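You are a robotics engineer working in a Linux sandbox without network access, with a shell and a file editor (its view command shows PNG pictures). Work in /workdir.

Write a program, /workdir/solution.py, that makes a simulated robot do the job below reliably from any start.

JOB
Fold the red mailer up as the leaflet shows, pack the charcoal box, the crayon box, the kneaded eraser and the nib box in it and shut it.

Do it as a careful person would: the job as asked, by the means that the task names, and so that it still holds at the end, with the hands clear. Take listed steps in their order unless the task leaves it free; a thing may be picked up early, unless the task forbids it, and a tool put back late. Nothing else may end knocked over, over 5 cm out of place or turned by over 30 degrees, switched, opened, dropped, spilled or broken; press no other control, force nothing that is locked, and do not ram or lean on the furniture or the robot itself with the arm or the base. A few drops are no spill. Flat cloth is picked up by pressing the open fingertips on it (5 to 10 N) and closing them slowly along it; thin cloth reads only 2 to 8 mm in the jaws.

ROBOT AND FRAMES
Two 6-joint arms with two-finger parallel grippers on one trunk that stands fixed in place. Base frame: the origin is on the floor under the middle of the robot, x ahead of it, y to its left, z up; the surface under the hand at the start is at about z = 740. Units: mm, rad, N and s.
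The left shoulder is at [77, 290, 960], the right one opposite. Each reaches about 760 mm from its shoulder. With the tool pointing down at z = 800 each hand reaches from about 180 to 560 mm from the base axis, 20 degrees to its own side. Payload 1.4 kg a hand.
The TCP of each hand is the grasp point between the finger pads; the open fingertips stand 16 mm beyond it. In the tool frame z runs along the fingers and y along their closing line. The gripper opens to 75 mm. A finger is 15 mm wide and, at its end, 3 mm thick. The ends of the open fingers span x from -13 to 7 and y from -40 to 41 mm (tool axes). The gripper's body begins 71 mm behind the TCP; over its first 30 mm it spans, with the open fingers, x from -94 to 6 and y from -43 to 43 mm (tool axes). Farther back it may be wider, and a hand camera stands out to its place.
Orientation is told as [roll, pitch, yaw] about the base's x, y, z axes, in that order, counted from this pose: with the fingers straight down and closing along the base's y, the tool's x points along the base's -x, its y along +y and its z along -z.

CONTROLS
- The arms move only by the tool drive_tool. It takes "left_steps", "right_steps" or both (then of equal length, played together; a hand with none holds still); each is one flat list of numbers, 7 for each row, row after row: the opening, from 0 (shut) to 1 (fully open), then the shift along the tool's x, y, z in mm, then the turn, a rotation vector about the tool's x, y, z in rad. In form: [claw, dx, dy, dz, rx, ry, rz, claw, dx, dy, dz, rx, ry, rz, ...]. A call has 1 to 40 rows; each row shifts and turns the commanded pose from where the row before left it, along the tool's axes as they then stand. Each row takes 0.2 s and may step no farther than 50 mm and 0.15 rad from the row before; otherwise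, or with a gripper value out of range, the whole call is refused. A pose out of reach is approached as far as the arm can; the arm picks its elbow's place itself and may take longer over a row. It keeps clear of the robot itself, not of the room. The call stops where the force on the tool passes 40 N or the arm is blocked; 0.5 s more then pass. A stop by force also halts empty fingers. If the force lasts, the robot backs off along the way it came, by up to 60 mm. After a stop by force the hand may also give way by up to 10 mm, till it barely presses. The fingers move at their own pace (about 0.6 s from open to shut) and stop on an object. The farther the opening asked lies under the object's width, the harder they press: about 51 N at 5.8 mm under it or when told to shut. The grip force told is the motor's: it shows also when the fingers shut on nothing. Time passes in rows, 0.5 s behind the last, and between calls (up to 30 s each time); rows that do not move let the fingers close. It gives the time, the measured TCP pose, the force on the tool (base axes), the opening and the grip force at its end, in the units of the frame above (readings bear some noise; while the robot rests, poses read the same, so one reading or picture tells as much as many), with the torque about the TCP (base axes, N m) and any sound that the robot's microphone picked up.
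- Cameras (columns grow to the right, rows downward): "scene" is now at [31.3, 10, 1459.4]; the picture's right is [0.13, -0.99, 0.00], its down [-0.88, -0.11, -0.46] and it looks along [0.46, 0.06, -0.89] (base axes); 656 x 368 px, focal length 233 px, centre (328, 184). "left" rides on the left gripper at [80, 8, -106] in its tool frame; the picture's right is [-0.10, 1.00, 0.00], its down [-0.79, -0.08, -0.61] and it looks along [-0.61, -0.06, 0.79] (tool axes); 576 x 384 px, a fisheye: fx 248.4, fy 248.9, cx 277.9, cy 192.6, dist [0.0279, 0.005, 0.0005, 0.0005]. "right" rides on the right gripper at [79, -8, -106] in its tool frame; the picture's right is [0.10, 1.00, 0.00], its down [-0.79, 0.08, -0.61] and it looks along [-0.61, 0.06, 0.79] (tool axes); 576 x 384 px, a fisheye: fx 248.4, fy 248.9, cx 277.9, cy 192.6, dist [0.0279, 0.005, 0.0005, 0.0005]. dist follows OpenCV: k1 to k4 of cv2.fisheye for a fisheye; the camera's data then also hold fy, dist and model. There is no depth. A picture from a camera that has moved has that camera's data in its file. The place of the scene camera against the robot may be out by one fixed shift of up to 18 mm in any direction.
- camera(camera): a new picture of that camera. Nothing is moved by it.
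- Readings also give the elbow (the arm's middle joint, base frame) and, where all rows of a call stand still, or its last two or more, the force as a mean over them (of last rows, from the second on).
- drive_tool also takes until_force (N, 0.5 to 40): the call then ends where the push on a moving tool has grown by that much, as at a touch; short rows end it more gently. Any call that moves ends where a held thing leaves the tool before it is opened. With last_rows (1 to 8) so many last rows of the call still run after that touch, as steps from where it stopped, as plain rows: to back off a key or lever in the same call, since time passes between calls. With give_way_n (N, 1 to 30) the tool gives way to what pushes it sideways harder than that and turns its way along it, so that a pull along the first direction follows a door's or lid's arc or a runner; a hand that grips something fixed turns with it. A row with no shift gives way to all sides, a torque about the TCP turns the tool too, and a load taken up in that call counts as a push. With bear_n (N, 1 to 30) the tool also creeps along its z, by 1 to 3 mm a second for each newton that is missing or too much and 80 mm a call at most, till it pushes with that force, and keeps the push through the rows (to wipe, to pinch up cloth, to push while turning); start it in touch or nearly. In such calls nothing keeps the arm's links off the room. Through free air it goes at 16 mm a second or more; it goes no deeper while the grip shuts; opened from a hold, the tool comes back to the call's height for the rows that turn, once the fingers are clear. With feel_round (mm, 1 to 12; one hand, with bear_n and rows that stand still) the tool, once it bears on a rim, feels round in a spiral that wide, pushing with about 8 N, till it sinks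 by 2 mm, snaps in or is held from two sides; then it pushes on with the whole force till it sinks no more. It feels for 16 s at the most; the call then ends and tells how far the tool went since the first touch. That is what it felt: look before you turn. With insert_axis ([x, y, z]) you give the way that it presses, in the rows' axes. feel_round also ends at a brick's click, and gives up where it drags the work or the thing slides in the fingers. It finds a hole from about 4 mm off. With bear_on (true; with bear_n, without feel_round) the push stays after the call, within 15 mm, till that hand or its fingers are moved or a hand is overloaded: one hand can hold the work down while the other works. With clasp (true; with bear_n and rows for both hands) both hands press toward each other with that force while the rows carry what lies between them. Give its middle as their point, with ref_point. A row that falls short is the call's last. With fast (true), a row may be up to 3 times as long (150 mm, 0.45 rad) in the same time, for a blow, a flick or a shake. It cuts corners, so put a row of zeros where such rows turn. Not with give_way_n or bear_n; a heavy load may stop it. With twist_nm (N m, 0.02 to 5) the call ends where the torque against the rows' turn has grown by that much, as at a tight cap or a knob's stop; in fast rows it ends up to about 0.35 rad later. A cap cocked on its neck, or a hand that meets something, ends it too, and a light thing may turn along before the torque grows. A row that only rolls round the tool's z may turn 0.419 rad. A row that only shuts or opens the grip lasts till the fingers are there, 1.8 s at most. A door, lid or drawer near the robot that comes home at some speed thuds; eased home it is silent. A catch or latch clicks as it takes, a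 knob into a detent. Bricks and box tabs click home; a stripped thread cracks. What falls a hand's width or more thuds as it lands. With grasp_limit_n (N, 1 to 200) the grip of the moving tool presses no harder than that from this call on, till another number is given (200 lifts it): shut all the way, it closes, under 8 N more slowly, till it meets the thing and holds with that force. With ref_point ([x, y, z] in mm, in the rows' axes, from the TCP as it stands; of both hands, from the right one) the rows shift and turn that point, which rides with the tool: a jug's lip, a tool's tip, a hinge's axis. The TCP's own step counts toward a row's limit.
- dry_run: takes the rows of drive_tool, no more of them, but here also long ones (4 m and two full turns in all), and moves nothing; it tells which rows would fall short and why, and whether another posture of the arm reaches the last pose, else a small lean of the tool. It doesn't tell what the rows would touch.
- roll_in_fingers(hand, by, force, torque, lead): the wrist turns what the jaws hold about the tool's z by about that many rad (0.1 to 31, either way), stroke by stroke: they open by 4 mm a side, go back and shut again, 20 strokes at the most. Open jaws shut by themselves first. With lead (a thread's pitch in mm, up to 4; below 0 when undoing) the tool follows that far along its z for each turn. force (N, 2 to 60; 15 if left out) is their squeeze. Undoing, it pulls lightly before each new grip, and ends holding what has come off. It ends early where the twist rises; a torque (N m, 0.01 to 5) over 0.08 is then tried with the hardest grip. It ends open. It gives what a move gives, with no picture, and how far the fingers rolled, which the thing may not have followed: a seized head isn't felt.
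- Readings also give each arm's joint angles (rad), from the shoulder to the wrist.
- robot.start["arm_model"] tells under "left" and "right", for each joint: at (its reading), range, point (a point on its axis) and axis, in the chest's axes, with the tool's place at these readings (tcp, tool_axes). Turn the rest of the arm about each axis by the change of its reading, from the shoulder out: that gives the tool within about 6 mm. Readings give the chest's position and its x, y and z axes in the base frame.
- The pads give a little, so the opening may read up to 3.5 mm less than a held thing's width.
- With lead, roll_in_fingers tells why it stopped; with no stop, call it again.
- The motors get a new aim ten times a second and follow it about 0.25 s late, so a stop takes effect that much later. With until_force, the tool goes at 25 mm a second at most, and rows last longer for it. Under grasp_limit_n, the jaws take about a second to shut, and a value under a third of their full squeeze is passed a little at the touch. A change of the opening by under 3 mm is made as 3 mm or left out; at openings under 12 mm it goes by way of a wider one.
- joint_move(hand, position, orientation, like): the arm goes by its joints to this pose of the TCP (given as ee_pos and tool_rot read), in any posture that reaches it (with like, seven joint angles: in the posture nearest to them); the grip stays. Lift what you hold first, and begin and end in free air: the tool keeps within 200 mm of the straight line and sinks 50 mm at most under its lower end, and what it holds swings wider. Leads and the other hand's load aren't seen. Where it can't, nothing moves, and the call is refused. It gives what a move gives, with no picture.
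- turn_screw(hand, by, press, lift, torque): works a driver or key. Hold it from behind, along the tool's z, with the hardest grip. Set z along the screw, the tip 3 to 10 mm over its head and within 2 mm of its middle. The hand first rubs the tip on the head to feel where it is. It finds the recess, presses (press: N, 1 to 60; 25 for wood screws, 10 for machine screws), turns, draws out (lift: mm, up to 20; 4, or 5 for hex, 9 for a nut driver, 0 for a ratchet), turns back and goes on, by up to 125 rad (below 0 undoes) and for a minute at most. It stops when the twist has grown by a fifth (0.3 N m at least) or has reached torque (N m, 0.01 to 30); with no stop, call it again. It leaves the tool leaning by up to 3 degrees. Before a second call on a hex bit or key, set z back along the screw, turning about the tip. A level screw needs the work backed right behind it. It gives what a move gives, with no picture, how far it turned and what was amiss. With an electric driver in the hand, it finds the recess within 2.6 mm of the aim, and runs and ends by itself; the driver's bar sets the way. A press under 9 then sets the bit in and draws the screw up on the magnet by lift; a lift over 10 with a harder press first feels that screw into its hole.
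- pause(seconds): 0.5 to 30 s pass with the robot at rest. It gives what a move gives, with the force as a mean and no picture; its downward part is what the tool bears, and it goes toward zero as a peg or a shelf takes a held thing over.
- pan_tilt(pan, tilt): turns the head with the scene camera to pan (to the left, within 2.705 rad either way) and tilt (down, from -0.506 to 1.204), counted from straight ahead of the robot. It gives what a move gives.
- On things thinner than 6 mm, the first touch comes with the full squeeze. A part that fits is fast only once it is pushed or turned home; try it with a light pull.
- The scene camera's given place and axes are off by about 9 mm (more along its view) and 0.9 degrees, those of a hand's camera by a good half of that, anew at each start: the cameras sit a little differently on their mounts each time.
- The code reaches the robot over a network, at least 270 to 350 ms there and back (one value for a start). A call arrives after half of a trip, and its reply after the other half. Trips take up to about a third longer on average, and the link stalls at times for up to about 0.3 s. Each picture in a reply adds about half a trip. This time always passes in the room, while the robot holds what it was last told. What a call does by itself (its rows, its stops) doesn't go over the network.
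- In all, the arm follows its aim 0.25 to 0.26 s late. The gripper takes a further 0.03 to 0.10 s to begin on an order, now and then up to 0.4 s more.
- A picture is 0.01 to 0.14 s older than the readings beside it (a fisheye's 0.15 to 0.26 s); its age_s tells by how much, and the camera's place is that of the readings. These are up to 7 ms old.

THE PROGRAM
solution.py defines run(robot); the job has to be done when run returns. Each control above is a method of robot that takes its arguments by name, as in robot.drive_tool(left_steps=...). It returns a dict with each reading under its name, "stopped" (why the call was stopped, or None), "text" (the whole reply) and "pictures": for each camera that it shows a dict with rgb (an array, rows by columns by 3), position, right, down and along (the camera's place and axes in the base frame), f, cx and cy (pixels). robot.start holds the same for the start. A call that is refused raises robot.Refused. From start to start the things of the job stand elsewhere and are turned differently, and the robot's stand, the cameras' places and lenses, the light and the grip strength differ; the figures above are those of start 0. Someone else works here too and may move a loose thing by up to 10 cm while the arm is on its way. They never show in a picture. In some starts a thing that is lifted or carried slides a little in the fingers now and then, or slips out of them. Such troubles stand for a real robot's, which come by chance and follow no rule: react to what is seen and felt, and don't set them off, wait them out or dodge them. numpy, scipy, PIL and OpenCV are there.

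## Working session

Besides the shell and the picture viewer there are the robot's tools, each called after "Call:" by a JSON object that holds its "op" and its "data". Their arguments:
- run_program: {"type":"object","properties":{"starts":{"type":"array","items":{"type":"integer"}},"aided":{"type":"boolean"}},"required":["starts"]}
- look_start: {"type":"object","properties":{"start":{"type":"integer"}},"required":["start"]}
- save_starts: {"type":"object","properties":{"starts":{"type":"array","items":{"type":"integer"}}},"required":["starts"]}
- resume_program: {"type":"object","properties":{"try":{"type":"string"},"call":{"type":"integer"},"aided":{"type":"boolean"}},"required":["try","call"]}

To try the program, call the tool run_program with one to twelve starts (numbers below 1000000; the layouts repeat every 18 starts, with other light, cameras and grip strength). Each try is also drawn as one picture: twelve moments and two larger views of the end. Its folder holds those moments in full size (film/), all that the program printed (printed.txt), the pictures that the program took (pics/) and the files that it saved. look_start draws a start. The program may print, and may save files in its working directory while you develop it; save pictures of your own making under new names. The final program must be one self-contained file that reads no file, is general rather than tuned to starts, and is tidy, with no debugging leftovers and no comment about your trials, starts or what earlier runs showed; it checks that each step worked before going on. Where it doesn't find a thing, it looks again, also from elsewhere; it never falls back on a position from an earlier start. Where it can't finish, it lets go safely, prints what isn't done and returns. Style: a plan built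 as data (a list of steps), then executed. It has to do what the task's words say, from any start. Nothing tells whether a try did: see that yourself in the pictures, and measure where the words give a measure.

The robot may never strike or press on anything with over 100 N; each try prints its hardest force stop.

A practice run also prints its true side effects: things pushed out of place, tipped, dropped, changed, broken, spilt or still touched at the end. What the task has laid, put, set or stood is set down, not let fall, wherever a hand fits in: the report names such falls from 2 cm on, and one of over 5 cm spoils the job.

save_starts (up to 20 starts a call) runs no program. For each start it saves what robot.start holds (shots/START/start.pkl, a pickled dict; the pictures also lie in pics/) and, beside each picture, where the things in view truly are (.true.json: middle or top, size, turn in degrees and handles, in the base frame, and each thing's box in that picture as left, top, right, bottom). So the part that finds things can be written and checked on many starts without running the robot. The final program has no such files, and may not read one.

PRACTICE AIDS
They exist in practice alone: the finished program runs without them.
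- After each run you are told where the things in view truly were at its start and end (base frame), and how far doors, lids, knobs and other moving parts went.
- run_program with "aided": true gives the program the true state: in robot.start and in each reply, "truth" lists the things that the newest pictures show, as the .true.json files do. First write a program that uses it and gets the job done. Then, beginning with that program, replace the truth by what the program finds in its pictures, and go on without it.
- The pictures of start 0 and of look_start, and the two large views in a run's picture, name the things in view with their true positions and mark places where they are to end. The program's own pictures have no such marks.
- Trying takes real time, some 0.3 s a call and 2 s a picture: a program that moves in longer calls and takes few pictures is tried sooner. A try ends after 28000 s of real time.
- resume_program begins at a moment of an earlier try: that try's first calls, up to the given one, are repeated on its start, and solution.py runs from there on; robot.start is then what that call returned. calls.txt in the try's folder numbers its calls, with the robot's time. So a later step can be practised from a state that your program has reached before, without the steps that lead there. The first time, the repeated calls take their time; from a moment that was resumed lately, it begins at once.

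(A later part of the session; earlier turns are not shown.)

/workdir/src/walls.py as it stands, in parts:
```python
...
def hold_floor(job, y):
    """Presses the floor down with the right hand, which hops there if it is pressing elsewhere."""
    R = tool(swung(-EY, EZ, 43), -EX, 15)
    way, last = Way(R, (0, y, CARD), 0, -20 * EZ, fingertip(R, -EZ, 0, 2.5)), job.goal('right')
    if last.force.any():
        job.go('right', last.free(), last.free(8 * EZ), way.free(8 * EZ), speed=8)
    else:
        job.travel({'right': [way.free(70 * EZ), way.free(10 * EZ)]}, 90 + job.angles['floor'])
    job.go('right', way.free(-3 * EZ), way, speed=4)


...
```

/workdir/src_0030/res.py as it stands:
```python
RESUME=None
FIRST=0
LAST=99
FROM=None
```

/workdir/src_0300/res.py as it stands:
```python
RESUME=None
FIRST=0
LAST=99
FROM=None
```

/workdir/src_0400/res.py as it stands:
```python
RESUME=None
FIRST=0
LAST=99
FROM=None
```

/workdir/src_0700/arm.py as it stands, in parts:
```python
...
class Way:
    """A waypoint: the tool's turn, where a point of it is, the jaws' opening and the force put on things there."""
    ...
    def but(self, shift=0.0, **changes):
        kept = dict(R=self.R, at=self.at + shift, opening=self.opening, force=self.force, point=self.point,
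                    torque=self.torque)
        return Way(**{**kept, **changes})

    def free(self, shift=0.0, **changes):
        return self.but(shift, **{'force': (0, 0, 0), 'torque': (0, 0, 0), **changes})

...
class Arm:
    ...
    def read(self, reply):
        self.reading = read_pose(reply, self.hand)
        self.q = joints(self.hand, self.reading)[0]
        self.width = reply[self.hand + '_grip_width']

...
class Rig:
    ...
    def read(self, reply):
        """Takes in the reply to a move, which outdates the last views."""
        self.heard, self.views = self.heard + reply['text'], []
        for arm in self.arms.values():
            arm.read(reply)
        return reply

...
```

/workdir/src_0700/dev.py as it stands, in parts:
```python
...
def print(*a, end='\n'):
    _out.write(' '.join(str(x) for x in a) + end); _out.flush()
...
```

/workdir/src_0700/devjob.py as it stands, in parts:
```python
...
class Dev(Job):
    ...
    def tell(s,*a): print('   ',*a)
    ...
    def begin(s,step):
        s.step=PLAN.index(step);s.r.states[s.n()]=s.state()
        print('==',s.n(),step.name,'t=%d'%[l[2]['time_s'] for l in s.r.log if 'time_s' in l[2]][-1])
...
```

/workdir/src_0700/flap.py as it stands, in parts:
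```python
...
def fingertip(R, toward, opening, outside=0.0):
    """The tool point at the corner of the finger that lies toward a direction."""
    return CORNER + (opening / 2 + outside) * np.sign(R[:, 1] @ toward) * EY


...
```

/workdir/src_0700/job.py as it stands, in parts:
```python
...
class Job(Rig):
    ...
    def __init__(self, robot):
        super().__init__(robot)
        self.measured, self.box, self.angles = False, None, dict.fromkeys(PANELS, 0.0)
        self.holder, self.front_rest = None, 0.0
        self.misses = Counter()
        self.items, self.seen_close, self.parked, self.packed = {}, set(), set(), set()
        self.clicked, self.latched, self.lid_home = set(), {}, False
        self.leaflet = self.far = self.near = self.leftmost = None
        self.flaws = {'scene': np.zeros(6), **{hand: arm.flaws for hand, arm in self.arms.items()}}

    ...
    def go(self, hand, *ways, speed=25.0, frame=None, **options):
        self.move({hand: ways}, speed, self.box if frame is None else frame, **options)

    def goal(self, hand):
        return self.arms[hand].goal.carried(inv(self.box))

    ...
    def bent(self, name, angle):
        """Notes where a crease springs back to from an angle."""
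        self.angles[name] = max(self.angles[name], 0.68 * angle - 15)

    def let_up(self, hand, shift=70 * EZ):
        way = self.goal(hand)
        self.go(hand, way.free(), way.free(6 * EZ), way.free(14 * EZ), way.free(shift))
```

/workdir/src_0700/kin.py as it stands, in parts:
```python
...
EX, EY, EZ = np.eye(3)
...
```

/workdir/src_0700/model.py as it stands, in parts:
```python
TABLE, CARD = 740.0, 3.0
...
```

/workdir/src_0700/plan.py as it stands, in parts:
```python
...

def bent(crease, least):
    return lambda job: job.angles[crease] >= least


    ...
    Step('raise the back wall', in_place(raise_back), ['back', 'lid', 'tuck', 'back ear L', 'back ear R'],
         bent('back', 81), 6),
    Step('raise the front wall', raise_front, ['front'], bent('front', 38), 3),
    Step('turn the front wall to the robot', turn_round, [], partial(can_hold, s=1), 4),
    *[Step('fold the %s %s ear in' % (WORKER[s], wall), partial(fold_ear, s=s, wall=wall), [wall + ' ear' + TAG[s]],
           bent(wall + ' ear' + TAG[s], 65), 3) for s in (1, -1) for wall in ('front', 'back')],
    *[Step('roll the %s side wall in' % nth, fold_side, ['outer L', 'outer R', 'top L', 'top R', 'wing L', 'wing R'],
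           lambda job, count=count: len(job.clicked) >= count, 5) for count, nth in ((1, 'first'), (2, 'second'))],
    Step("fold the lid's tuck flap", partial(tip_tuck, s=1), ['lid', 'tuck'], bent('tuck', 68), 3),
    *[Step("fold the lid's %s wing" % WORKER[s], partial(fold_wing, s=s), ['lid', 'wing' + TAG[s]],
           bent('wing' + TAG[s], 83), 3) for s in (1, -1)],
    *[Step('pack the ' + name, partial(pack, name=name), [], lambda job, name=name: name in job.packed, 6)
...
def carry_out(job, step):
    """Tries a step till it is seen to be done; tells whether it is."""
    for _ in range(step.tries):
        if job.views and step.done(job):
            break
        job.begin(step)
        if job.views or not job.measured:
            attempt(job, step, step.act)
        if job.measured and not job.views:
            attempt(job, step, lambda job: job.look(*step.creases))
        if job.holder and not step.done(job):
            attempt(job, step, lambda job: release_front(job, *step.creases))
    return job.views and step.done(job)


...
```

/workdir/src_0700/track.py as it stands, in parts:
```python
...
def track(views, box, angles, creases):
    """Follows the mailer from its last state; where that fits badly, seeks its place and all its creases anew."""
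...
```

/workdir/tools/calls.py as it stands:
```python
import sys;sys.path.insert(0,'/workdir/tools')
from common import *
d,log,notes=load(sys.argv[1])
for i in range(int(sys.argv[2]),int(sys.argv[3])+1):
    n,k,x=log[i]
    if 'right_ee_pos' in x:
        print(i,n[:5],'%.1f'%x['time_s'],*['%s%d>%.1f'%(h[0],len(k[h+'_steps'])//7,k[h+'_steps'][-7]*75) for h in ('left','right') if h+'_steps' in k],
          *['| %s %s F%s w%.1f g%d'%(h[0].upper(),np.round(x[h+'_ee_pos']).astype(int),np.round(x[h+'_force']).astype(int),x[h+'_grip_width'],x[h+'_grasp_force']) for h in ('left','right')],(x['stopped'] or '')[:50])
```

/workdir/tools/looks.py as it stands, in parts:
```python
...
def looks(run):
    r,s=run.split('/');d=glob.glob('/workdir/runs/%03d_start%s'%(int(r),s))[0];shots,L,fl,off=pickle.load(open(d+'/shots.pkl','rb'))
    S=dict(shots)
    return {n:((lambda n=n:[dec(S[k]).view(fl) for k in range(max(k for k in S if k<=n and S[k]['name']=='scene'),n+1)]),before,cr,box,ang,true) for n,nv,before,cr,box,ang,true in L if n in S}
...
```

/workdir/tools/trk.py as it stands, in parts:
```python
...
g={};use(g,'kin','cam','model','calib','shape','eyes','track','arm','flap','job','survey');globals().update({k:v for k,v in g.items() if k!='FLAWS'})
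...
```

```bash
cd /workdir && python tools/pic.py 117/104 3 0.9 175:176 187:193; grep -n "hold_floor\|def press_floor\|def hold" -A4 src_0733/*.py src_0810/*.py | grep -v res.py | grep "Way\|def" | cut -c1-200 | head -12
```

```text
8
src_0733/exp3.py:33:def hold(x,p,f=15,R=None,w=75,h='left'):
src_0733/exp3.py-34-    H=Way(ori(-SIDE[h],35,0) if R is None else R,[*p,2],w,(0,0,-f));U=x.goal(h);U=U.free(max(0,90-U.at[2])*EZ)
src_0733/exp3.py-37-def run(robot):
src_0733/items.py:71:def holds(job, hand):
src_0733/items.py-75-def set_down(job, hand, way, place, spare, away):
src_0733/job.py:68:    def hold_down(self, hand, R, at, force, height=90.0):
src_0733/job.py-69-        way = Way(R, (*at, CARD), 14, -force * EZ, fingertip(R, -EZ, 14, 2.5))
src_0733/lid.py:62:def hold_side(job, s):
src_0733/lid.py-65-    way = Way(R, (s * 95.5, -30, 56), 0, -18 * EZ, fingertip(R, -EZ, 0, 2.5))
src_0733/sides.py:32:def holding(s):
src_0733/sides.py:36:def hold_front(job, s):
src_0810/exp3.py:33:def hold(x,p,f=15,R=None,w=75,h='left'):
```

View /workdir/pics/t.png

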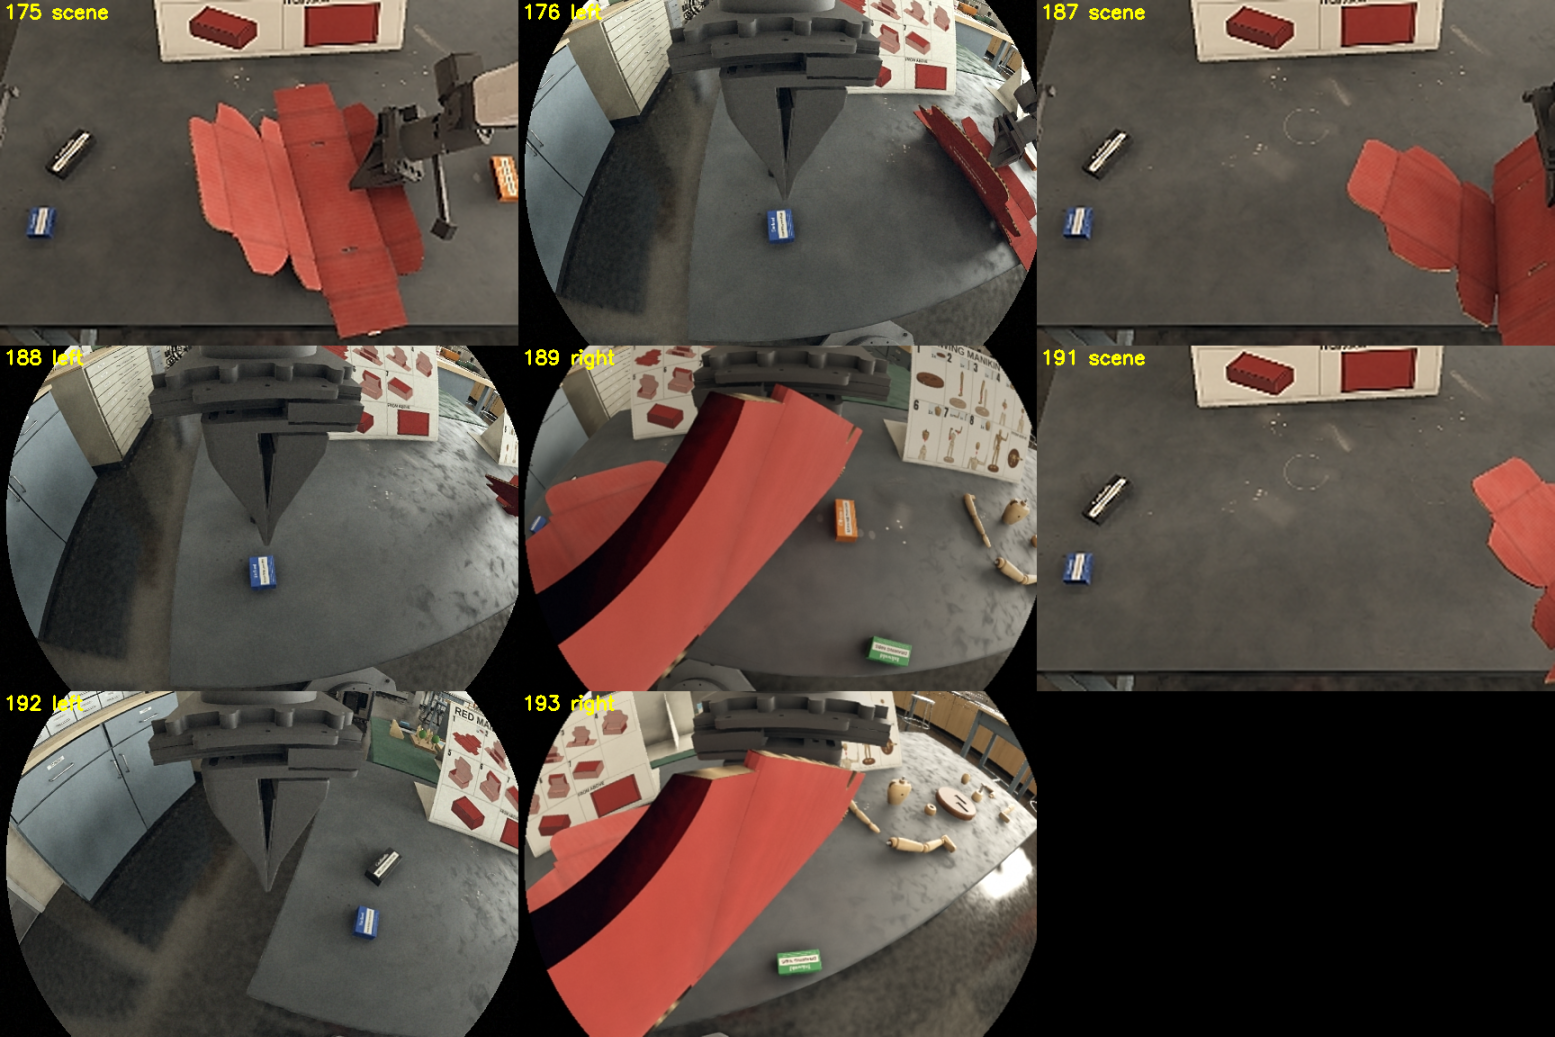

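```bash
cd /workdir && python - <<'EOF'
p='src/job.py';s=open(p).read()
s=s.replace('''    def let_up(self, hand, shift=70 * EZ):
        way = self.goal(hand)
        self.go(hand, way.free(), way.free(6 * EZ), way.free(14 * EZ), way.free(shift))''','''    def let_up(self, hand, shift=70 * EZ):
        """Ends a press. Shut jaws are parted on the way, lest the card stay caught in them."""
        way = self.goal(hand).free()
        self.go(hand, way, *[way.but(up, opening=max(way.opening, 12)) for up in (3 * EZ, 6 * EZ, 14 * EZ, shift)])''')
open(p,'w').write(s)
p='src/walls.py';s=open(p).read()
s=s.replace('''    way, last = Way(R, (0, y, CARD), 0, -20 * EZ, fingertip(R, -EZ, 0, 2.5)), job.goal('right')
    if last.force.any():
        job.go('right', last.free(), last.free(8 * EZ), way.free(8 * EZ), speed=8)
''','''    way = Way(R, (0, y, CARD), 0, -19 * EZ, fingertip(R, -EZ, 0, 2.5))
    if job.goal('right').force.any():
        job.let_up('right', 14 * EZ)
        job.go('right', way.free(8 * EZ), speed=8)
''')
open(p,'w').write(s)
EOF
cat tools/looks.py; cat tools/trk.py | head -30; cat tools/common.py
```

```text
import sys;sys.path.insert(0,'/workdir/tools')
from trk import *
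def dec(x):
    return as_shot(g,dict(x,picture=dict(x['picture'],rgb=cv2.imdecode(x['picture']['rgb'],1)))) if x['picture']['rgb'].ndim<3 else as_shot(g,x)
def looks(run):
    r,s=run.split('/');d=glob.glob('/workdir/runs/%03d_start%s'%(int(r),s))[0];shots,L,fl,off=pickle.load(open(d+'/shots.pkl','rb'))
    S=dict(shots)
    return {n:((lambda n=n:[dec(S[k]).view(fl) for k in range(max(k for k in S if k<=n and S[k]['name']=='scene'),n+1)]),before,cr,box,ang,true) for n,nv,before,cr,box,ang,true in L if n in S}
def show(a): return {k:round(v) for k,v in a.items() if abs(v)>2}
import sys;sys.path.insert(0,'/workdir/tools')
from data import *
import time
g={};use(g,'kin','cam','model','calib','shape','eyes','track','arm','flap','job','survey');globals().update({k:v for k,v in g.items() if k!='FLAWS'})
def draw(views,box,ang,sc=2):
    ims=[]
    for v in views:
        o=Outline(v,panel_poses(box,ang));b=o.borne_out();k=sc*(2 if v.name=='scene' else 1)
        c=np.median(o.pixels,0) if len(b) else np.array([288,192]);x0,y0=c-np.array([288,224])/k
        im=cv2.warpAffine(v.picture['rgb'][:,:,::-1]*(0.6+.4*v.clear[...,None]),np.array([[k,0,-k*x0],[0,k,-k*y0]]),(576,448),flags=cv2.INTER_CUBIC).clip(0,255).astype(np.uint8)
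        for p,q in zip(o.pixels,b): cv2.circle(im,tuple(((p-[x0,y0])*k*16).round().astype(int)),16,(0,255,0) if q>.5 else (255,128,0),-1,cv2.LINE_AA,4)
        ims.append(im if v.name=='scene' else im[::-1,::-1])
    return ims
def survey_run(n):
    d,log,_=load(n);sh,fl,box=pickle.load(open(d+'/shots.pkl','rb'))
    T=[t for l in log for t in l[2].get('truth',[])];m=[t for t in T if t['name']=='red mailer'][0]
    off=box@inv(on_table(*m['centre'][:2],np.radians(m['yaw'])))
    return [as_shot(g,x) for x in sh],fl,box,truth(g,T,off)
import sys,glob,pickle,json,os
import numpy as np,cv2
np.set_printoptions(precision=2,suppress=True,linewidth=200)
sys.path.insert(0,'/workdir/tools')
from mont import mont,rd
def use(g,*names):
    for n in names: exec(compile(open(f'/workdir/src/{n}.py').read(),f'/workdir/src/{n}.py','exec'),g)
def load(n):
    d=rd(n); log,notes=pickle.load(open(d+'/log.pkl','rb'))
    return d,log,notes
def shots(n):
    """(call index, camera, picture, last reading, reply)"""
    d,log,notes=load(n); out=[]; last=None
    fs=sorted(glob.glob(d+'/pics/*.png'),key=lambda f:int(os.path.basename(f).split('_')[0]))
    calls=[(i,c) for i,(name,kw,r) in enumerate(log) if i>0 for c in r['pictures']]
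    off=int(os.path.basename(fs[-1]).split('_')[0])-calls[-1][0] if calls else 0
    for i,(name,kw,r) in enumerate(log):
        if 'left_ee_pos' in r: last=r
        for c,p in r['pictures'].items():
            p=dict(p); 
            if i==0: f=f'{d}/pics/000_{c}.png'
            else: f=fs[len(fs)-len(calls)+calls.index((i,c))]
            if not os.path.exists(f): continue
            p['rgb']=cv2.imread(f)[:,:,::-1].copy(); p['file']=os.path.basename(f)
            out.append((i,c,p,last,r))
    return out
```

```bash
cd /workdir && cat > /tmp/b.py <<'EOF'
import sys;sys.path.insert(0,'/workdir/tools')
from looks import *
old=g['variants']
def new(angles,name):
    s=old(angles,name)
    if name=='back' and angles['back']>70: s+=[{**angles,'back':angles['back']+d,'lid':angles['lid']-1.4*d,'tuck':angles['tuck']+.4*d} for d in (-12,-9,-6,-3,3,6,9,12)]
    return s
for run in sys.argv[1:]:
    for n,(v,before,cr,box,ang,true) in looks(run).items():
        if 'back' in cr and 'lid' in cr and ang['back']>60:
            V=v();g['variants']=new;q,b,a=track(V,*before,cr)
            f=lambda a:[round(a.get(k,np.nan),0) for k in cr]
            print(run,n,'was',np.array(f(ang)),'new',np.array(f(a)),round(q,2),'true',np.array(f(true)),flush=True)
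EOF
export OMP_NUM_THREADS=1; (python /tmp/b.py 115/99 $(ls runs | grep "^105_" | sed 's/_start/\//') > /tmp/b1.txt & python /tmp/b.py $(ls runs | grep "^098_" | sed 's/^0//;s/_start/\//') > /tmp/b2.txt; wait); cat /tmp/b1.txt /tmp/b2.txt
```

```text
115/99 171 was [78.  6. -4. -6. -9.] new [78.  6. -4. -6. -9.] 0.83 true [nan nan nan nan nan]
115/99 186 was [ 83.   2.  -3. -15. -15.] new [ 78.  10.  -5.  -7. -14.] 0.82 true [nan nan nan nan nan]
105/58 175 was [ 83.  -1.   0. -13. -14.] new [ 83.  -1.   0. -13. -14.] 0.86 true [nan nan nan nan nan]
105/60 138 was [ 85.  -1.  -2. -14. -13.] new [ 85.  -2.  -2. -15. -13.] 0.88 true [nan nan nan nan nan]
105/62 174 was [ 81.   3.  -3. -12. -13.] new [ 81.   3.  -3. -12. -13.] 0.84 true [nan nan nan nan nan]
105/62 189 was [ 86.  -6.  -5. -28. -27.] new [ 86.  -6.  -5. -28. -27.] 0.86 true [nan nan nan nan nan]
105/64 198 was [ 81.   0.  -3. -12. -12.] new [ 81.   1.  -3. -11. -12.] 0.87 true [nan nan nan nan nan]
105/67 194 was [ 85.  -1.  -1. -16. -15.] new [ 84.  -0.  -2. -14. -15.] 0.88 true [nan nan nan nan nan]
105/72 189 was [ 85.  -1.  -1. -16. -16.] new [ 85.  -0.  -2. -16. -16.] 0.9 true [nan nan nan nan nan]
105/73 194 was [ 83.  -0.  -3. -12. -14.] new [ 83.  -0.  -3. -12. -14.] 0.82 true [nan nan nan nan nan]
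105/74 141 was [ 83.  -1.  -1. -11. -12.] new [ 83.  -1.  -1. -11. -12.] 0.82 true [nan nan nan nan nan]
105/75 192 was [ 81.   4.  -4. -10. -13.] new [ 81.   4.  -4. -10. -13.] 0.85 true [nan nan nan nan nan]
105/75 207 was [ 89.  -9.  -4.  -1. -35.] new [ 89.  -9.  -4.  -1. -35.] 0.84 true [nan nan nan nan nan]
105/76 171 was [ 80.   2.  -1. -14. -14.] new [ 80.   2.  -1. -14. -14.] 0.86 true [nan nan nan nan nan]
105/76 186 was [ 88.  -9.  -4.  -2. -34.] new [ 88.  -9.  -4.  -2. -34.] 0.86 true [nan nan nan nan nan]
105/77 175 was [ 82.  -0.  -1. -13. -12.] new [ 82.  -0.  -1. -13. -12.] 0.87 true [nan nan nan nan nan]
105/78 138 was [ 81.   3.  -2. -12. -13.] new [ 81.   3.  -2. -12. -13.] 0.88 true [nan nan nan nan nan]
98/36 197 was [ 84.  -2.  -3. -17. -17.] new [ 84.  -2.  -3. -17. -17.] 0.88 true [nan nan nan nan nan]
98/37 184 was [ 84.  -2.  -2. -14. -13.] new [ 85.  -2.  -2. -15. -14.] 0.84 true [nan nan nan nan nan]
98/38 151 was [ 82.  -1.  -1.  -9. -11.] new [ 82.  -1.  -1.  -9. -11.] 0.81 true [nan nan nan nan nan]
98/39 181 was [ 81.   4.  -4. -12. -13.] new [ 81.   4.  -4. -12. -13.] 0.85 true [nan nan nan nan nan]
98/41 160 was [ 80.   2.  -1.  -9. -12.] new [ 80.   2.  -1.  -9. -12.] 0.85 true [nan nan nan nan nan]
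98/41 175 was [ 89. -10.  -4. -34. -33.] new [ 90. -11.  -3. -34. -34.] 0.85 true [nan nan nan nan nan]
98/43 151 was [ 82.  -1.  -2. -13. -14.] new [ 82.  -1.  -2. -13. -14.] 0.86 true [nan nan nan nan nan]
98/45 194 was [ 83.  -4.  -1. -14. -12.] new [ 83.  -4.  -0. -14. -12.] 0.87 true [nan nan nan nan nan]
98/47 187 was [ 79.   5.  -3.  -7. -11.] new [ 79.   5.  -3.  -7. -11.] 0.84 true [nan nan nan nan nan]
98/47 202 was [ 83.  -2.  -4. -23. -22.] new [ 83.  -3.  -3. -23. -22.] 0.82 true [nan nan nan nan nan]
98/50 223 was [ 84.  -0.  -4. -13. -13.] new [ 80.   5.  -5.  -8. -11.] 0.86 true [nan nan nan nan nan]
98/51 190 was [ 84.   0.  -6. -18. -17.] new [ 84.  -0.  -4. -18. -17.] 0.81 true [nan nan nan nan nan]
98/52 188 was [ 83.  -2.  -4. -13. -11.] new [ 83.  -2.  -4. -13. -11.] 0.86 true [nan nan nan nan nan]
```

```bash
cd /workdir && python - <<'EOF'
p='src/plan.py';s=open(p).read()
s=s.replace('''def bent(crease, least):
    return lambda job: job.angles[crease] >= least
''','''def bent(crease, least, slack=0.0):
    """The check that a crease is bent; from the second try on, it allows for the slack in what the views tell."""
    return lambda job: job.angles[crease] >= least - slack * (job.tried > 1)
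''')
s=s.replace("bent('back', 81)","bent('back', 81, 11)").replace("bent('front', 38)","bent('front', 38, 4)").replace("TAG[s], 65), 3)","TAG[s], 65, 4), 4)").replace("bent('tuck', 68)","bent('tuck', 68, 4)").replace("TAG[s], 83), 3)","TAG[s], 83, 4), 4)")
s=s.replace('''    for _ in range(step.tries):
        if job.views and step.done(job):
            break
        job.begin(step)
''','''    job.tried = 0
    while job.tried < step.tries and not (job.views and step.done(job)):
        job.tried += 1
        job.begin(step)
''')
open(p,'w').write(s)
p='src/job.py';s=open(p).read()
s=s.replace("        self.misses = Counter()\n","        self.tried, self.misses = 0, Counter()\n")
open(p,'w').write(s)
EOF
python tools/final.py /tmp/x.py; LAST=11 ./go.sh 115/104 160
```

```text
unused set()
undefined set()
twice set()
2186 lines; over 120: 0 over 132: []
no doc []
```

Call:
{"op": "resume_program", "data": {"try": "115_start104", "call": 160}}

```text
start 104: the program ran to its end; ended at 670 s after 55 calls; force stops 1, the hardest at 40 N; side effects: none; picture: runs/118_start104/film.png
truly, at the start (base frame, mm): red mailer middle [431.0, -78.0, 741.0], turned -97.0 degrees; charcoal box middle [469.0, 217.0, 748.0], turned 41.0 degrees; red mailer inside top [435.0, -79.0, 743.0], turned -97.0 degrees; crayon box middle [454.0, -370.0, 748.0], turned -86.0 degrees; kneaded eraser middle [350.0, 185.0, 748.0], turned -41.0 degrees; nib box middle [304.0, -335.0, 748.0], turned 71.0 degrees; red mailer right front ear middle [341.0, -186.0, 741.0], turned to -0.0 degrees (shut 90.0, open 0.0); red mailer right inner wall middle [410.0, -261.0, 741.0], turned to 0.0 degrees (shut 90.0, open 0.0); red mailer right wall top middle [413.0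, -232.0, 741.0], turned to -0.0 degrees (shut 90.0, open 0.0); red mailer right outer wall middle [417.0, -202.0, 741.0], turned to -0.0 degrees (shut 90.0, open 0.0); red mailer left front ear middle [368.0, 47.0, 741.0], turned to -0.0 degrees (shut 90.0, open 0.0); red mailer front wall middle [354.0, -69.0, 741.0], turned to 0.0 degrees (shut 90.0, open 0.0); red mailer left outer wall middle [445.0, 46.0, 741.0], turned to -0.0 degrees (shut 90.0, open 0.0); red mailer right back ear middle [494.0, -203.0, 741.0], turned to 0.0 degrees (shut 90.0, open 0.0); red mailer left wall top middle [448.0, 76.0, 741.0], turned to -0.0 degrees (shut 90.0, open 0.0); red mailer left inner wall middle [452.0, 105.0, 741.0], turned to 0.0 degrees (shut 90.0, open 0.0)
truly, at the end (base frame, mm): red mailer middle [415.0, -33.0, 741.0], turned -69.0 degrees; charcoal box middle [502.0, 283.0, 748.0], turned -30.0 degrees; red mailer inside top [419.0, -32.0, 743.0], turned -69.0 degrees; crayon box middle [462.0, -379.0, 748.0], turned 0.0 degrees; kneaded eraser middle [384.0, 305.0, 748.0], turned 1.0 degrees; nib box middle [268.0, -427.0, 748.0], turned 74.0 degrees; red mailer right front ear middle [404.0, -159.0, 769.0], turned to 35.7 degrees (shut 90.0, open 0.0); red mailer left inner wall middle [348.0, 138.0, 742.0], turned to -0.1 degrees (shut 90.0, open 0.0); red mailer right inner wall middle [482.0, -204.0, 742.0], turned to 0.1 degrees (shut 90.0, open 0.0); red mailer left lid wing middle [440.0, 91.0, 844.0], turned to 0.2 degrees (shut 90.0, open 0.0); red mailer right wall top middle [472.0, -177.0, 742.0], turned to 0.1 degrees (shut 90.0, open 0.0); red mailer right outer wall middle [461.0, -149.0, 742.0], turned to 0.2 degrees (shut 90.0, open 0.0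); red mailer left wall top middle [358.0, 111.0, 742.0], turned to -0.1 degrees (shut 90.0, open 0.0); red mailer left back ear middle [429.0, 98.0, 765.0], turned to -13.4 degrees (shut 90.0, open 0.0); red mailer right lid wing middle [518.0, -107.0, 844.0], turned to 0.2 degrees (shut 90.0, open 0.0); red mailer left outer wall middle [369.0, 83.0, 742.0], turned to 0.6 degrees (shut 90.0, open 0.0)
truly, parts that move: red mailer right front ear turns from 90 (shut) to 0 (open) degrees: -0 at the start, -0 to 36 on the way, 35.7 at the end; red mailer right inner wall turns from 90 (shut) to 0 (open) degrees: 0 at the start, 0 to 0.1 on the way, 0.1 at the end; red mailer right wall top turns from 90 (shut) to 0 (open) degrees: -0 at the start, -0 to 0.1 on the way, 0.1 at the end; red mailer right outer wall turns from 90 (shut) to 0 (open) degrees: -0 at the start, -0 to 0.7 on the way, 0.2 at the end; red mailer left front ear turns from 90 (shut) to 0 (open) degrees: -0 at the start, -0 to -0 on the way, -0 at the end; red mailer front wall turns from 90 (shut) to 0 (open) degrees: 0 at the start, 0 to 94.6 on the way, 53.4 at the end; red mailer left outer wall turns from 90 (shut) to 0 (open) degrees: -0 at the start, -0 to 1.2 on the way, 0.6 at the end; red mailer right back ear turns from 90 (shut) to 0 (open) degrees: 0 at the start, -27.9 to 0.4 on the way, -13.4 at the end
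```

```bash
cd /workdir; cat runs/118_start104/out.txt; python tools/calls.py 118/104 4 28 | cut -c1-160
```

```text
 163 look q 0.93 moved [0 0 0] 
== 163 raise the back wall t=510
 167 taken l off [5 1 0] F [ 0 -1 -1] w 2.1
 168 drawn l off [8 7 1] F [-1 -2  6] w 2.1
 177 look q 0.87 moved [-2 -7  1] {'back': 41, 'tuck': 4}
 179 under l off [-1  5 -4] F [ 0 -2 -2] w 0.0
 180 110 l off [-1  2 -5] F [ 0 -5 -1] w 0.0
 182 164 l off [-3  6  9] F [  1  -9 -19] w 0.0
 184 TEXT ['stopped in row 8 (right hand): the force on the tool passed its limit at 40']
raise the back wall: a move was cut short: stopped in row 8 (right hand): the force on the tool passed its limit at 40 N (the readings are from after the stop); the commanded pose is now the measured one
    ['<lambda>:2079', 'raise_back:1388', 'let_up:1044', 'go:1010']
 193 look q 0.87 moved [ 2 -2  0] {'back': 82, 'lid': 0, 'tuck': -1, 'back ear L': -12, 'back ear R': -13}
== 193 raise the front wall t=605
 195 taken r off [1 6 9] F [ 0  0 -3] w 2.7
 197 97 r off [2 4 1] F [ 0 -2 -2] w 2.4
 205 look q 0.87 moved [-1  1  0] {'front': 53}
== 205 turn the front wall to the robot t=642
 215 look q 0.93 moved [ 4 -3  0] 
DONE
cpu 15
4 drive 515.9 r12>0.0 | L [341 305 916] F[-2  0  0] w0.0 g29 | R [ 440 -124  771] F[-1  0  2] w0.0 g33 
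5 drive 518.8 r10>0.0 | L [341 305 916] F[-2  0 -1] w0.0 g29 | R [ 439 -124  755] F[-2  1 19] w0.0 g33 
6 drive 523.0 l16>22.0 | L [395 141 782] F[-2  1  2] w21.9 g0 | R [ 439 -124  755] F[-2  0 20] w0.0 g33 
7 drive 528.5 l23>0.0 | L [393 117 771] F[2 1 0] w2.1 g58 | R [ 439 -125  755] F[-1  1 20] w0.0 g34 
8 drive 534.7 l26>0.0 | L [429 -72 938] F[-2  8 -5] w2.1 g59 | R [ 439 -124  755] F[ 0  0 21] w0.0 g33 
9 drive 537.8 l11>0.0 | L [407  45 905] F[ 2 -2  1] w2.1 g58 | R [ 439 -124  755] F[-2  1 18] w0.0 g34 
10 drive 540.7 r10>12.0 | L [408  45 906] F[ 2 -1  1] w2.1 g58 | R [ 441 -123  770] F[ 1  0 -3] w12.0 g0 
11 drive 542.6 r5>0.0 | L [409  42 907] F[ 2 -1  0] w2.1 g58 | R [ 449 -158  769] F[-2  2  1] w0.0 g43 
12 drive 545.3 r9>0.0 | L [408  42 907] F[ 4 -5 -2] w2.1 g59 | R [ 449 -160  758] F[-3  3 18] w0.0 g43 
13 drive 550.4 l15>40.0 | L [387 140 888] F[ 0 -1  2] w39.9 g0 | R [ 449 -160  756] F[ 0  2 18] w0.0 g43 
14 drive 554.3 l15>0.0 | L [340 304 916] F[-3  0 -1] w0.0 g45 | R [ 449 -160  756] F[-1  2 18] w0.0 g44 
15 joint 555.3 | L [340 305 916] F[-3 -1 -1] w0.0 g45 | R [ 449 -160  756] F[-2  2 18] w0.0 g44 
18 drive 561.5 l14>0.0 | L [390 112 773] F[0 1 2] w0.0 g45 | R [ 449 -160  756] F[-1  3 18] w0.0 g44 
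19 drive 564.6 l11>0.0 | L [416 -19 775] F[ 0  1 -4] w0.0 g45 | R [ 449 -160  756] F[ 0  2 19] w0.0 g44 
20 drive 567.9 l12>0.0 | L [426 -73 800] F[-5  8  2] w0.0 g44 | R [ 449 -160  756] F[-1  2 18] w0.0 g44 
21 drive 570.6 l9>0.0 | L [428 -99 783] F[-4  9 18] w0.0 g45 | R [ 449 -160  756] F[-1  3 18] w0.0 g44 
22 pause 583.4 | L [ 428 -100  781] F[-3  8 17] w0.0 g44 | R [ 449 -160  756] F[-1  1 18] w0.0 g44 
23 drive 588.1 l19>0.0 | L [412  19 805] F[ 2 -2 -1] w0.0 g45 | R [ 449 -160  756] F[-1  1 20] w0.0 g44 
24 drive 590.5 r12>12.0 | L [412  19 805] F[ 0 -1  0] w0.0 g45 | R [ 450 -156  765] F[-1  1  1] w1.8 g0 stopped in row 8 (right hand): the force on the to
25 drive 593.4 l9>20.0 | L [396  48 834] F[ 2 -1 -1] w20.1 g0 | R [ 450 -156  765] F[0 0 0] w1.8 g0 
26 drive 597.4 l15>0.0 | L [342 304 915] F[-3  0  0] w0.0 g45 | R [ 450 -156  765] F[0 1 1] w1.8 g0 
27 joint 598.4 | L [340 304 915] F[-1 -1 -1] w0.0 g44 | R [ 450 -156  765] F[-1  0  1] w1.8 g0 
28 drive 600.9 r8>21.8 | L [340 304 915] F[-2  0 -1] w0.0 g45 | R [ 445 -190  792] F[ 0  0 -2] w21.3 g0 
```

```bash
cd /workdir && ls && wc -l src/*.py | grep -v res.py && cat src/job.py
```

```text
build.sh
data
geo0.py
go.sh
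out.sh
pics
runs
shots
solution.py
src
src_0030
src_0300
src_0400
src_0700
src_0733
src_0810
src_1130
src_1300
src_1630
src_2215
start0
tools
x.sh
   173 src/arm.py
     2 src/cal1.py
    30 src/calib.py
    18 src/cam.py
    45 src/dev.py
    68 src/devjob.py
    60 src/devjob_old.py
    10 src/drop.py
    47 src/exp1.py
    42 src/exp2.py
    63 src/exp3.py
    18 src/exp4.py
   110 src/eyes.py
    94 src/flap.py
   297 src/items.py
   138 src/job.py
   106 src/kin.py
   158 src/lid.py
    43 src/m1.py
    56 src/m2.py
    13 src/m3.py
    10 src/m4.py
    11 src/m5.py
     2 src/m6.py
    11 src/m7.py
    15 src/m8.py
    94 src/model.py
    91 src/plan.py
    42 src/shape.py
   214 src/sides.py
    67 src/spot.py
   154 src/survey.py
   172 src/track.py
   201 src/walls.py
  2679 total
BENCH = pose(None, (0, 0, TABLE))


def upright(camera):
    return tool(EZ, unit(np.asarray(camera) * [1, 1, 0]))


def toward_shoulder(hand, at):
    return unit([60.0 - at[0], 300.0 * SIDE[hand] - at[1], 0.0])


def arc(hand, a, b):
    """Waypoints along a straight line, the wrist turning joint by joint."""
    qa, qb = [joints(hand, way.pose)[0] for way in (a, b)]
    between = [b.but((1 - t) * (a.at - b.at), R=forward(hand, qa + t * (qb - qa))[:3, :3]) for t in (0.25, 0.5, 0.75)]
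    return [a, *between, b]


def easiest(options, least=0.06):
    """Of (merit, choice) pairs, the best choice."""
    merit, choice = max(options, key=lambda option: option[0], default=(-np.inf, None))
    if merit < least:
        raise Trouble('it lies out of reach')
    return choice


def cheapest(options):
    return easiest(((-cost, choice) for cost, choice in options), -1e6)


class Job(Rig):
    """The arms together with what is known of the mailer: its pose and its creases' angles."""

    def __init__(self, robot):
        super().__init__(robot)
        self.measured, self.box, self.angles = False, None, dict.fromkeys(PANELS, 0.0)
        self.holder, self.front_rest = None, 0.0
        self.tried, self.misses = 0, Counter()
        self.items, self.seen_close, self.parked, self.packed = {}, set(), set(), set()
        self.clicked, self.latched, self.lid_home = set(), {}, False
        self.leaflet = self.far = self.near = self.leftmost = None
        self.flaws = {'scene': np.zeros(6), **{hand: arm.flaws for hand, arm in self.arms.items()}}

    def shot(self, camera):
        return Shot(camera, self.robot.camera(camera=camera)['pictures'][camera], self.arms)

    def view(self, camera):
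        return self.shot(camera).view(self.flaws)

    def outlooks(self):
        """Views from the head and the free hands: first from their places at the sides, then from elsewhere."""
        free = [hand for hand in HANDS if hand != self.holder and not self.arms[hand].goal.force.any()]
        self.home(*free)
        yield [self.view(camera) for camera in ('scene', *free)]
        for x, y, z in ((300, 420, 170), (440, 250, 150), (430, 410, 150)):
            spots = {hand: (x, y * SIDE[hand], z) for hand in free}
            ways = {hand: [Way(upright(toward_shoulder(hand, at)), at, 0)] * 3 for hand, at in spots.items()}
            self.travel(ways, 110, BENCH)
            yield [self.view(camera) for camera in ('scene', *free)]

    def look(self, *creases):
        """Finds the mailer anew; the named creases may have moved far."""
        fixed = {**self.latched, **({'front': 90.0} if self.holder else {})}
        for least, views in zip((0.72, 0.68, 0.64, 0.6), self.outlooks()):
            share, box, angles = track(views, self.box, self.angles, creases)
            self.share = share
            if share > least:
                self.views, self.box, self.angles = views, box, {**angles, **fixed}
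                return
        raise Trouble('the mailer is not seen clearly')

    def lies_at(self, goal, within, degrees):
        return (np.linalg.norm(self.box[:3, 3] - goal[:3, 3]) < within
                and abs(place_of(inv(goal) @ self.box)[2]) < np.radians(degrees))

    def sideways(self):
        """Where the long walls are raised: with the front wall to the right and the lid to the left."""
        return placed(min(max(430.0, self.near + 150), self.far - 245), -75, 100)

    def facing(self):
        """Where the rest is done: with the front wall toward the robot."""
        return on_table(min(415.0, self.far - 195), 0, -np.pi / 2)

    def room(self, hand, ways, box=None):
        """The least ease of some ways, counting also the table's edge, the leaflet and the other hand's place."""
        least, box = np.inf, self.box if box is None else box
        for way in ways:
            T = box @ way.pose
            least = min(least, ease(hand, T))
            if least < 0:
                break
            if way.force.any():
                q, _, lead = self.arms[hand].solve(way.carried(box))
                least = min(least, ease(hand, forward(hand, q + lead)) - 0.05)
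            x, y, z = np.vstack(arm_parts(hand, T, 0)[:-2]).T
            edge = apply(T, TIP)[0] - self.near if way.at[2] < 10 else np.inf
            least = min(least, min(edge, self.far - (x - 0.15 * (z - TABLE)).max(), 220 + (y * SIDE[hand]).min()) / 100)
        return least

    def clear_height(self):
        return 50.0 if self.angles['front'] < 8 else 100.0

    def go(self, hand, *ways, speed=25.0, frame=None, **options):
        self.move({hand: ways}, speed, self.box if frame is None else frame, **options)

    def goal(self, hand):
        return self.arms[hand].goal.carried(inv(self.box))

    def travel(self, goals, height=0.0, frame=None, **options):
        """Takes hands through the air, no lower than a height."""
        paths = {}
        for hand, ways in goals.items():
            ways = [way.carried(self.box if frame is None else frame) for way in ways]
            ends = [self.arms[hand].goal.free().about(TIP), ways[0].about(TIP)]
            paths[hand] = arc(hand, *[way.but(max(0.0, TABLE + height - way.at[2]) * EZ) for way in ends]) + ways
        self.move(paths, 40.0, **options)

    def home(self, *hands):
        ways = {hand: Way(upright(-EX), (340, 300 * SIDE[hand], TABLE + 160), 0) for hand in hands}
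        away = {hand: [way] * 2 for hand, way in ways.items()
                if np.abs(self.arms[hand].goal.pose - way.pose).max() > 0.01}
        if away:
            self.travel(away, 110, np.eye(4))
        for hand in away:
            self.settle(hand)

    def stand_aside(self, *hands):
        self.travel({hand: [Way(upright(swung(-EX, EY, 45 * SIDE[hand])), (290, 440 * SIDE[hand], 200), 0)] * 3
                     for hand in hands or HANDS}, 110, BENCH)

    def bent(self, name, angle):
        """Notes where a crease springs back to from an angle."""
        self.angles[name] = max(self.angles[name], 0.68 * angle - 15)

    def let_up(self, hand, shift=70 * EZ):
        """Ends a press. Shut jaws are parted on the way, lest the card stay caught in them."""
        way = self.goal(hand).free()
        self.go(hand, way, *[way.but(up, opening=max(way.opening, 12)) for up in (3 * EZ, 6 * EZ, 14 * EZ, shift)])
```

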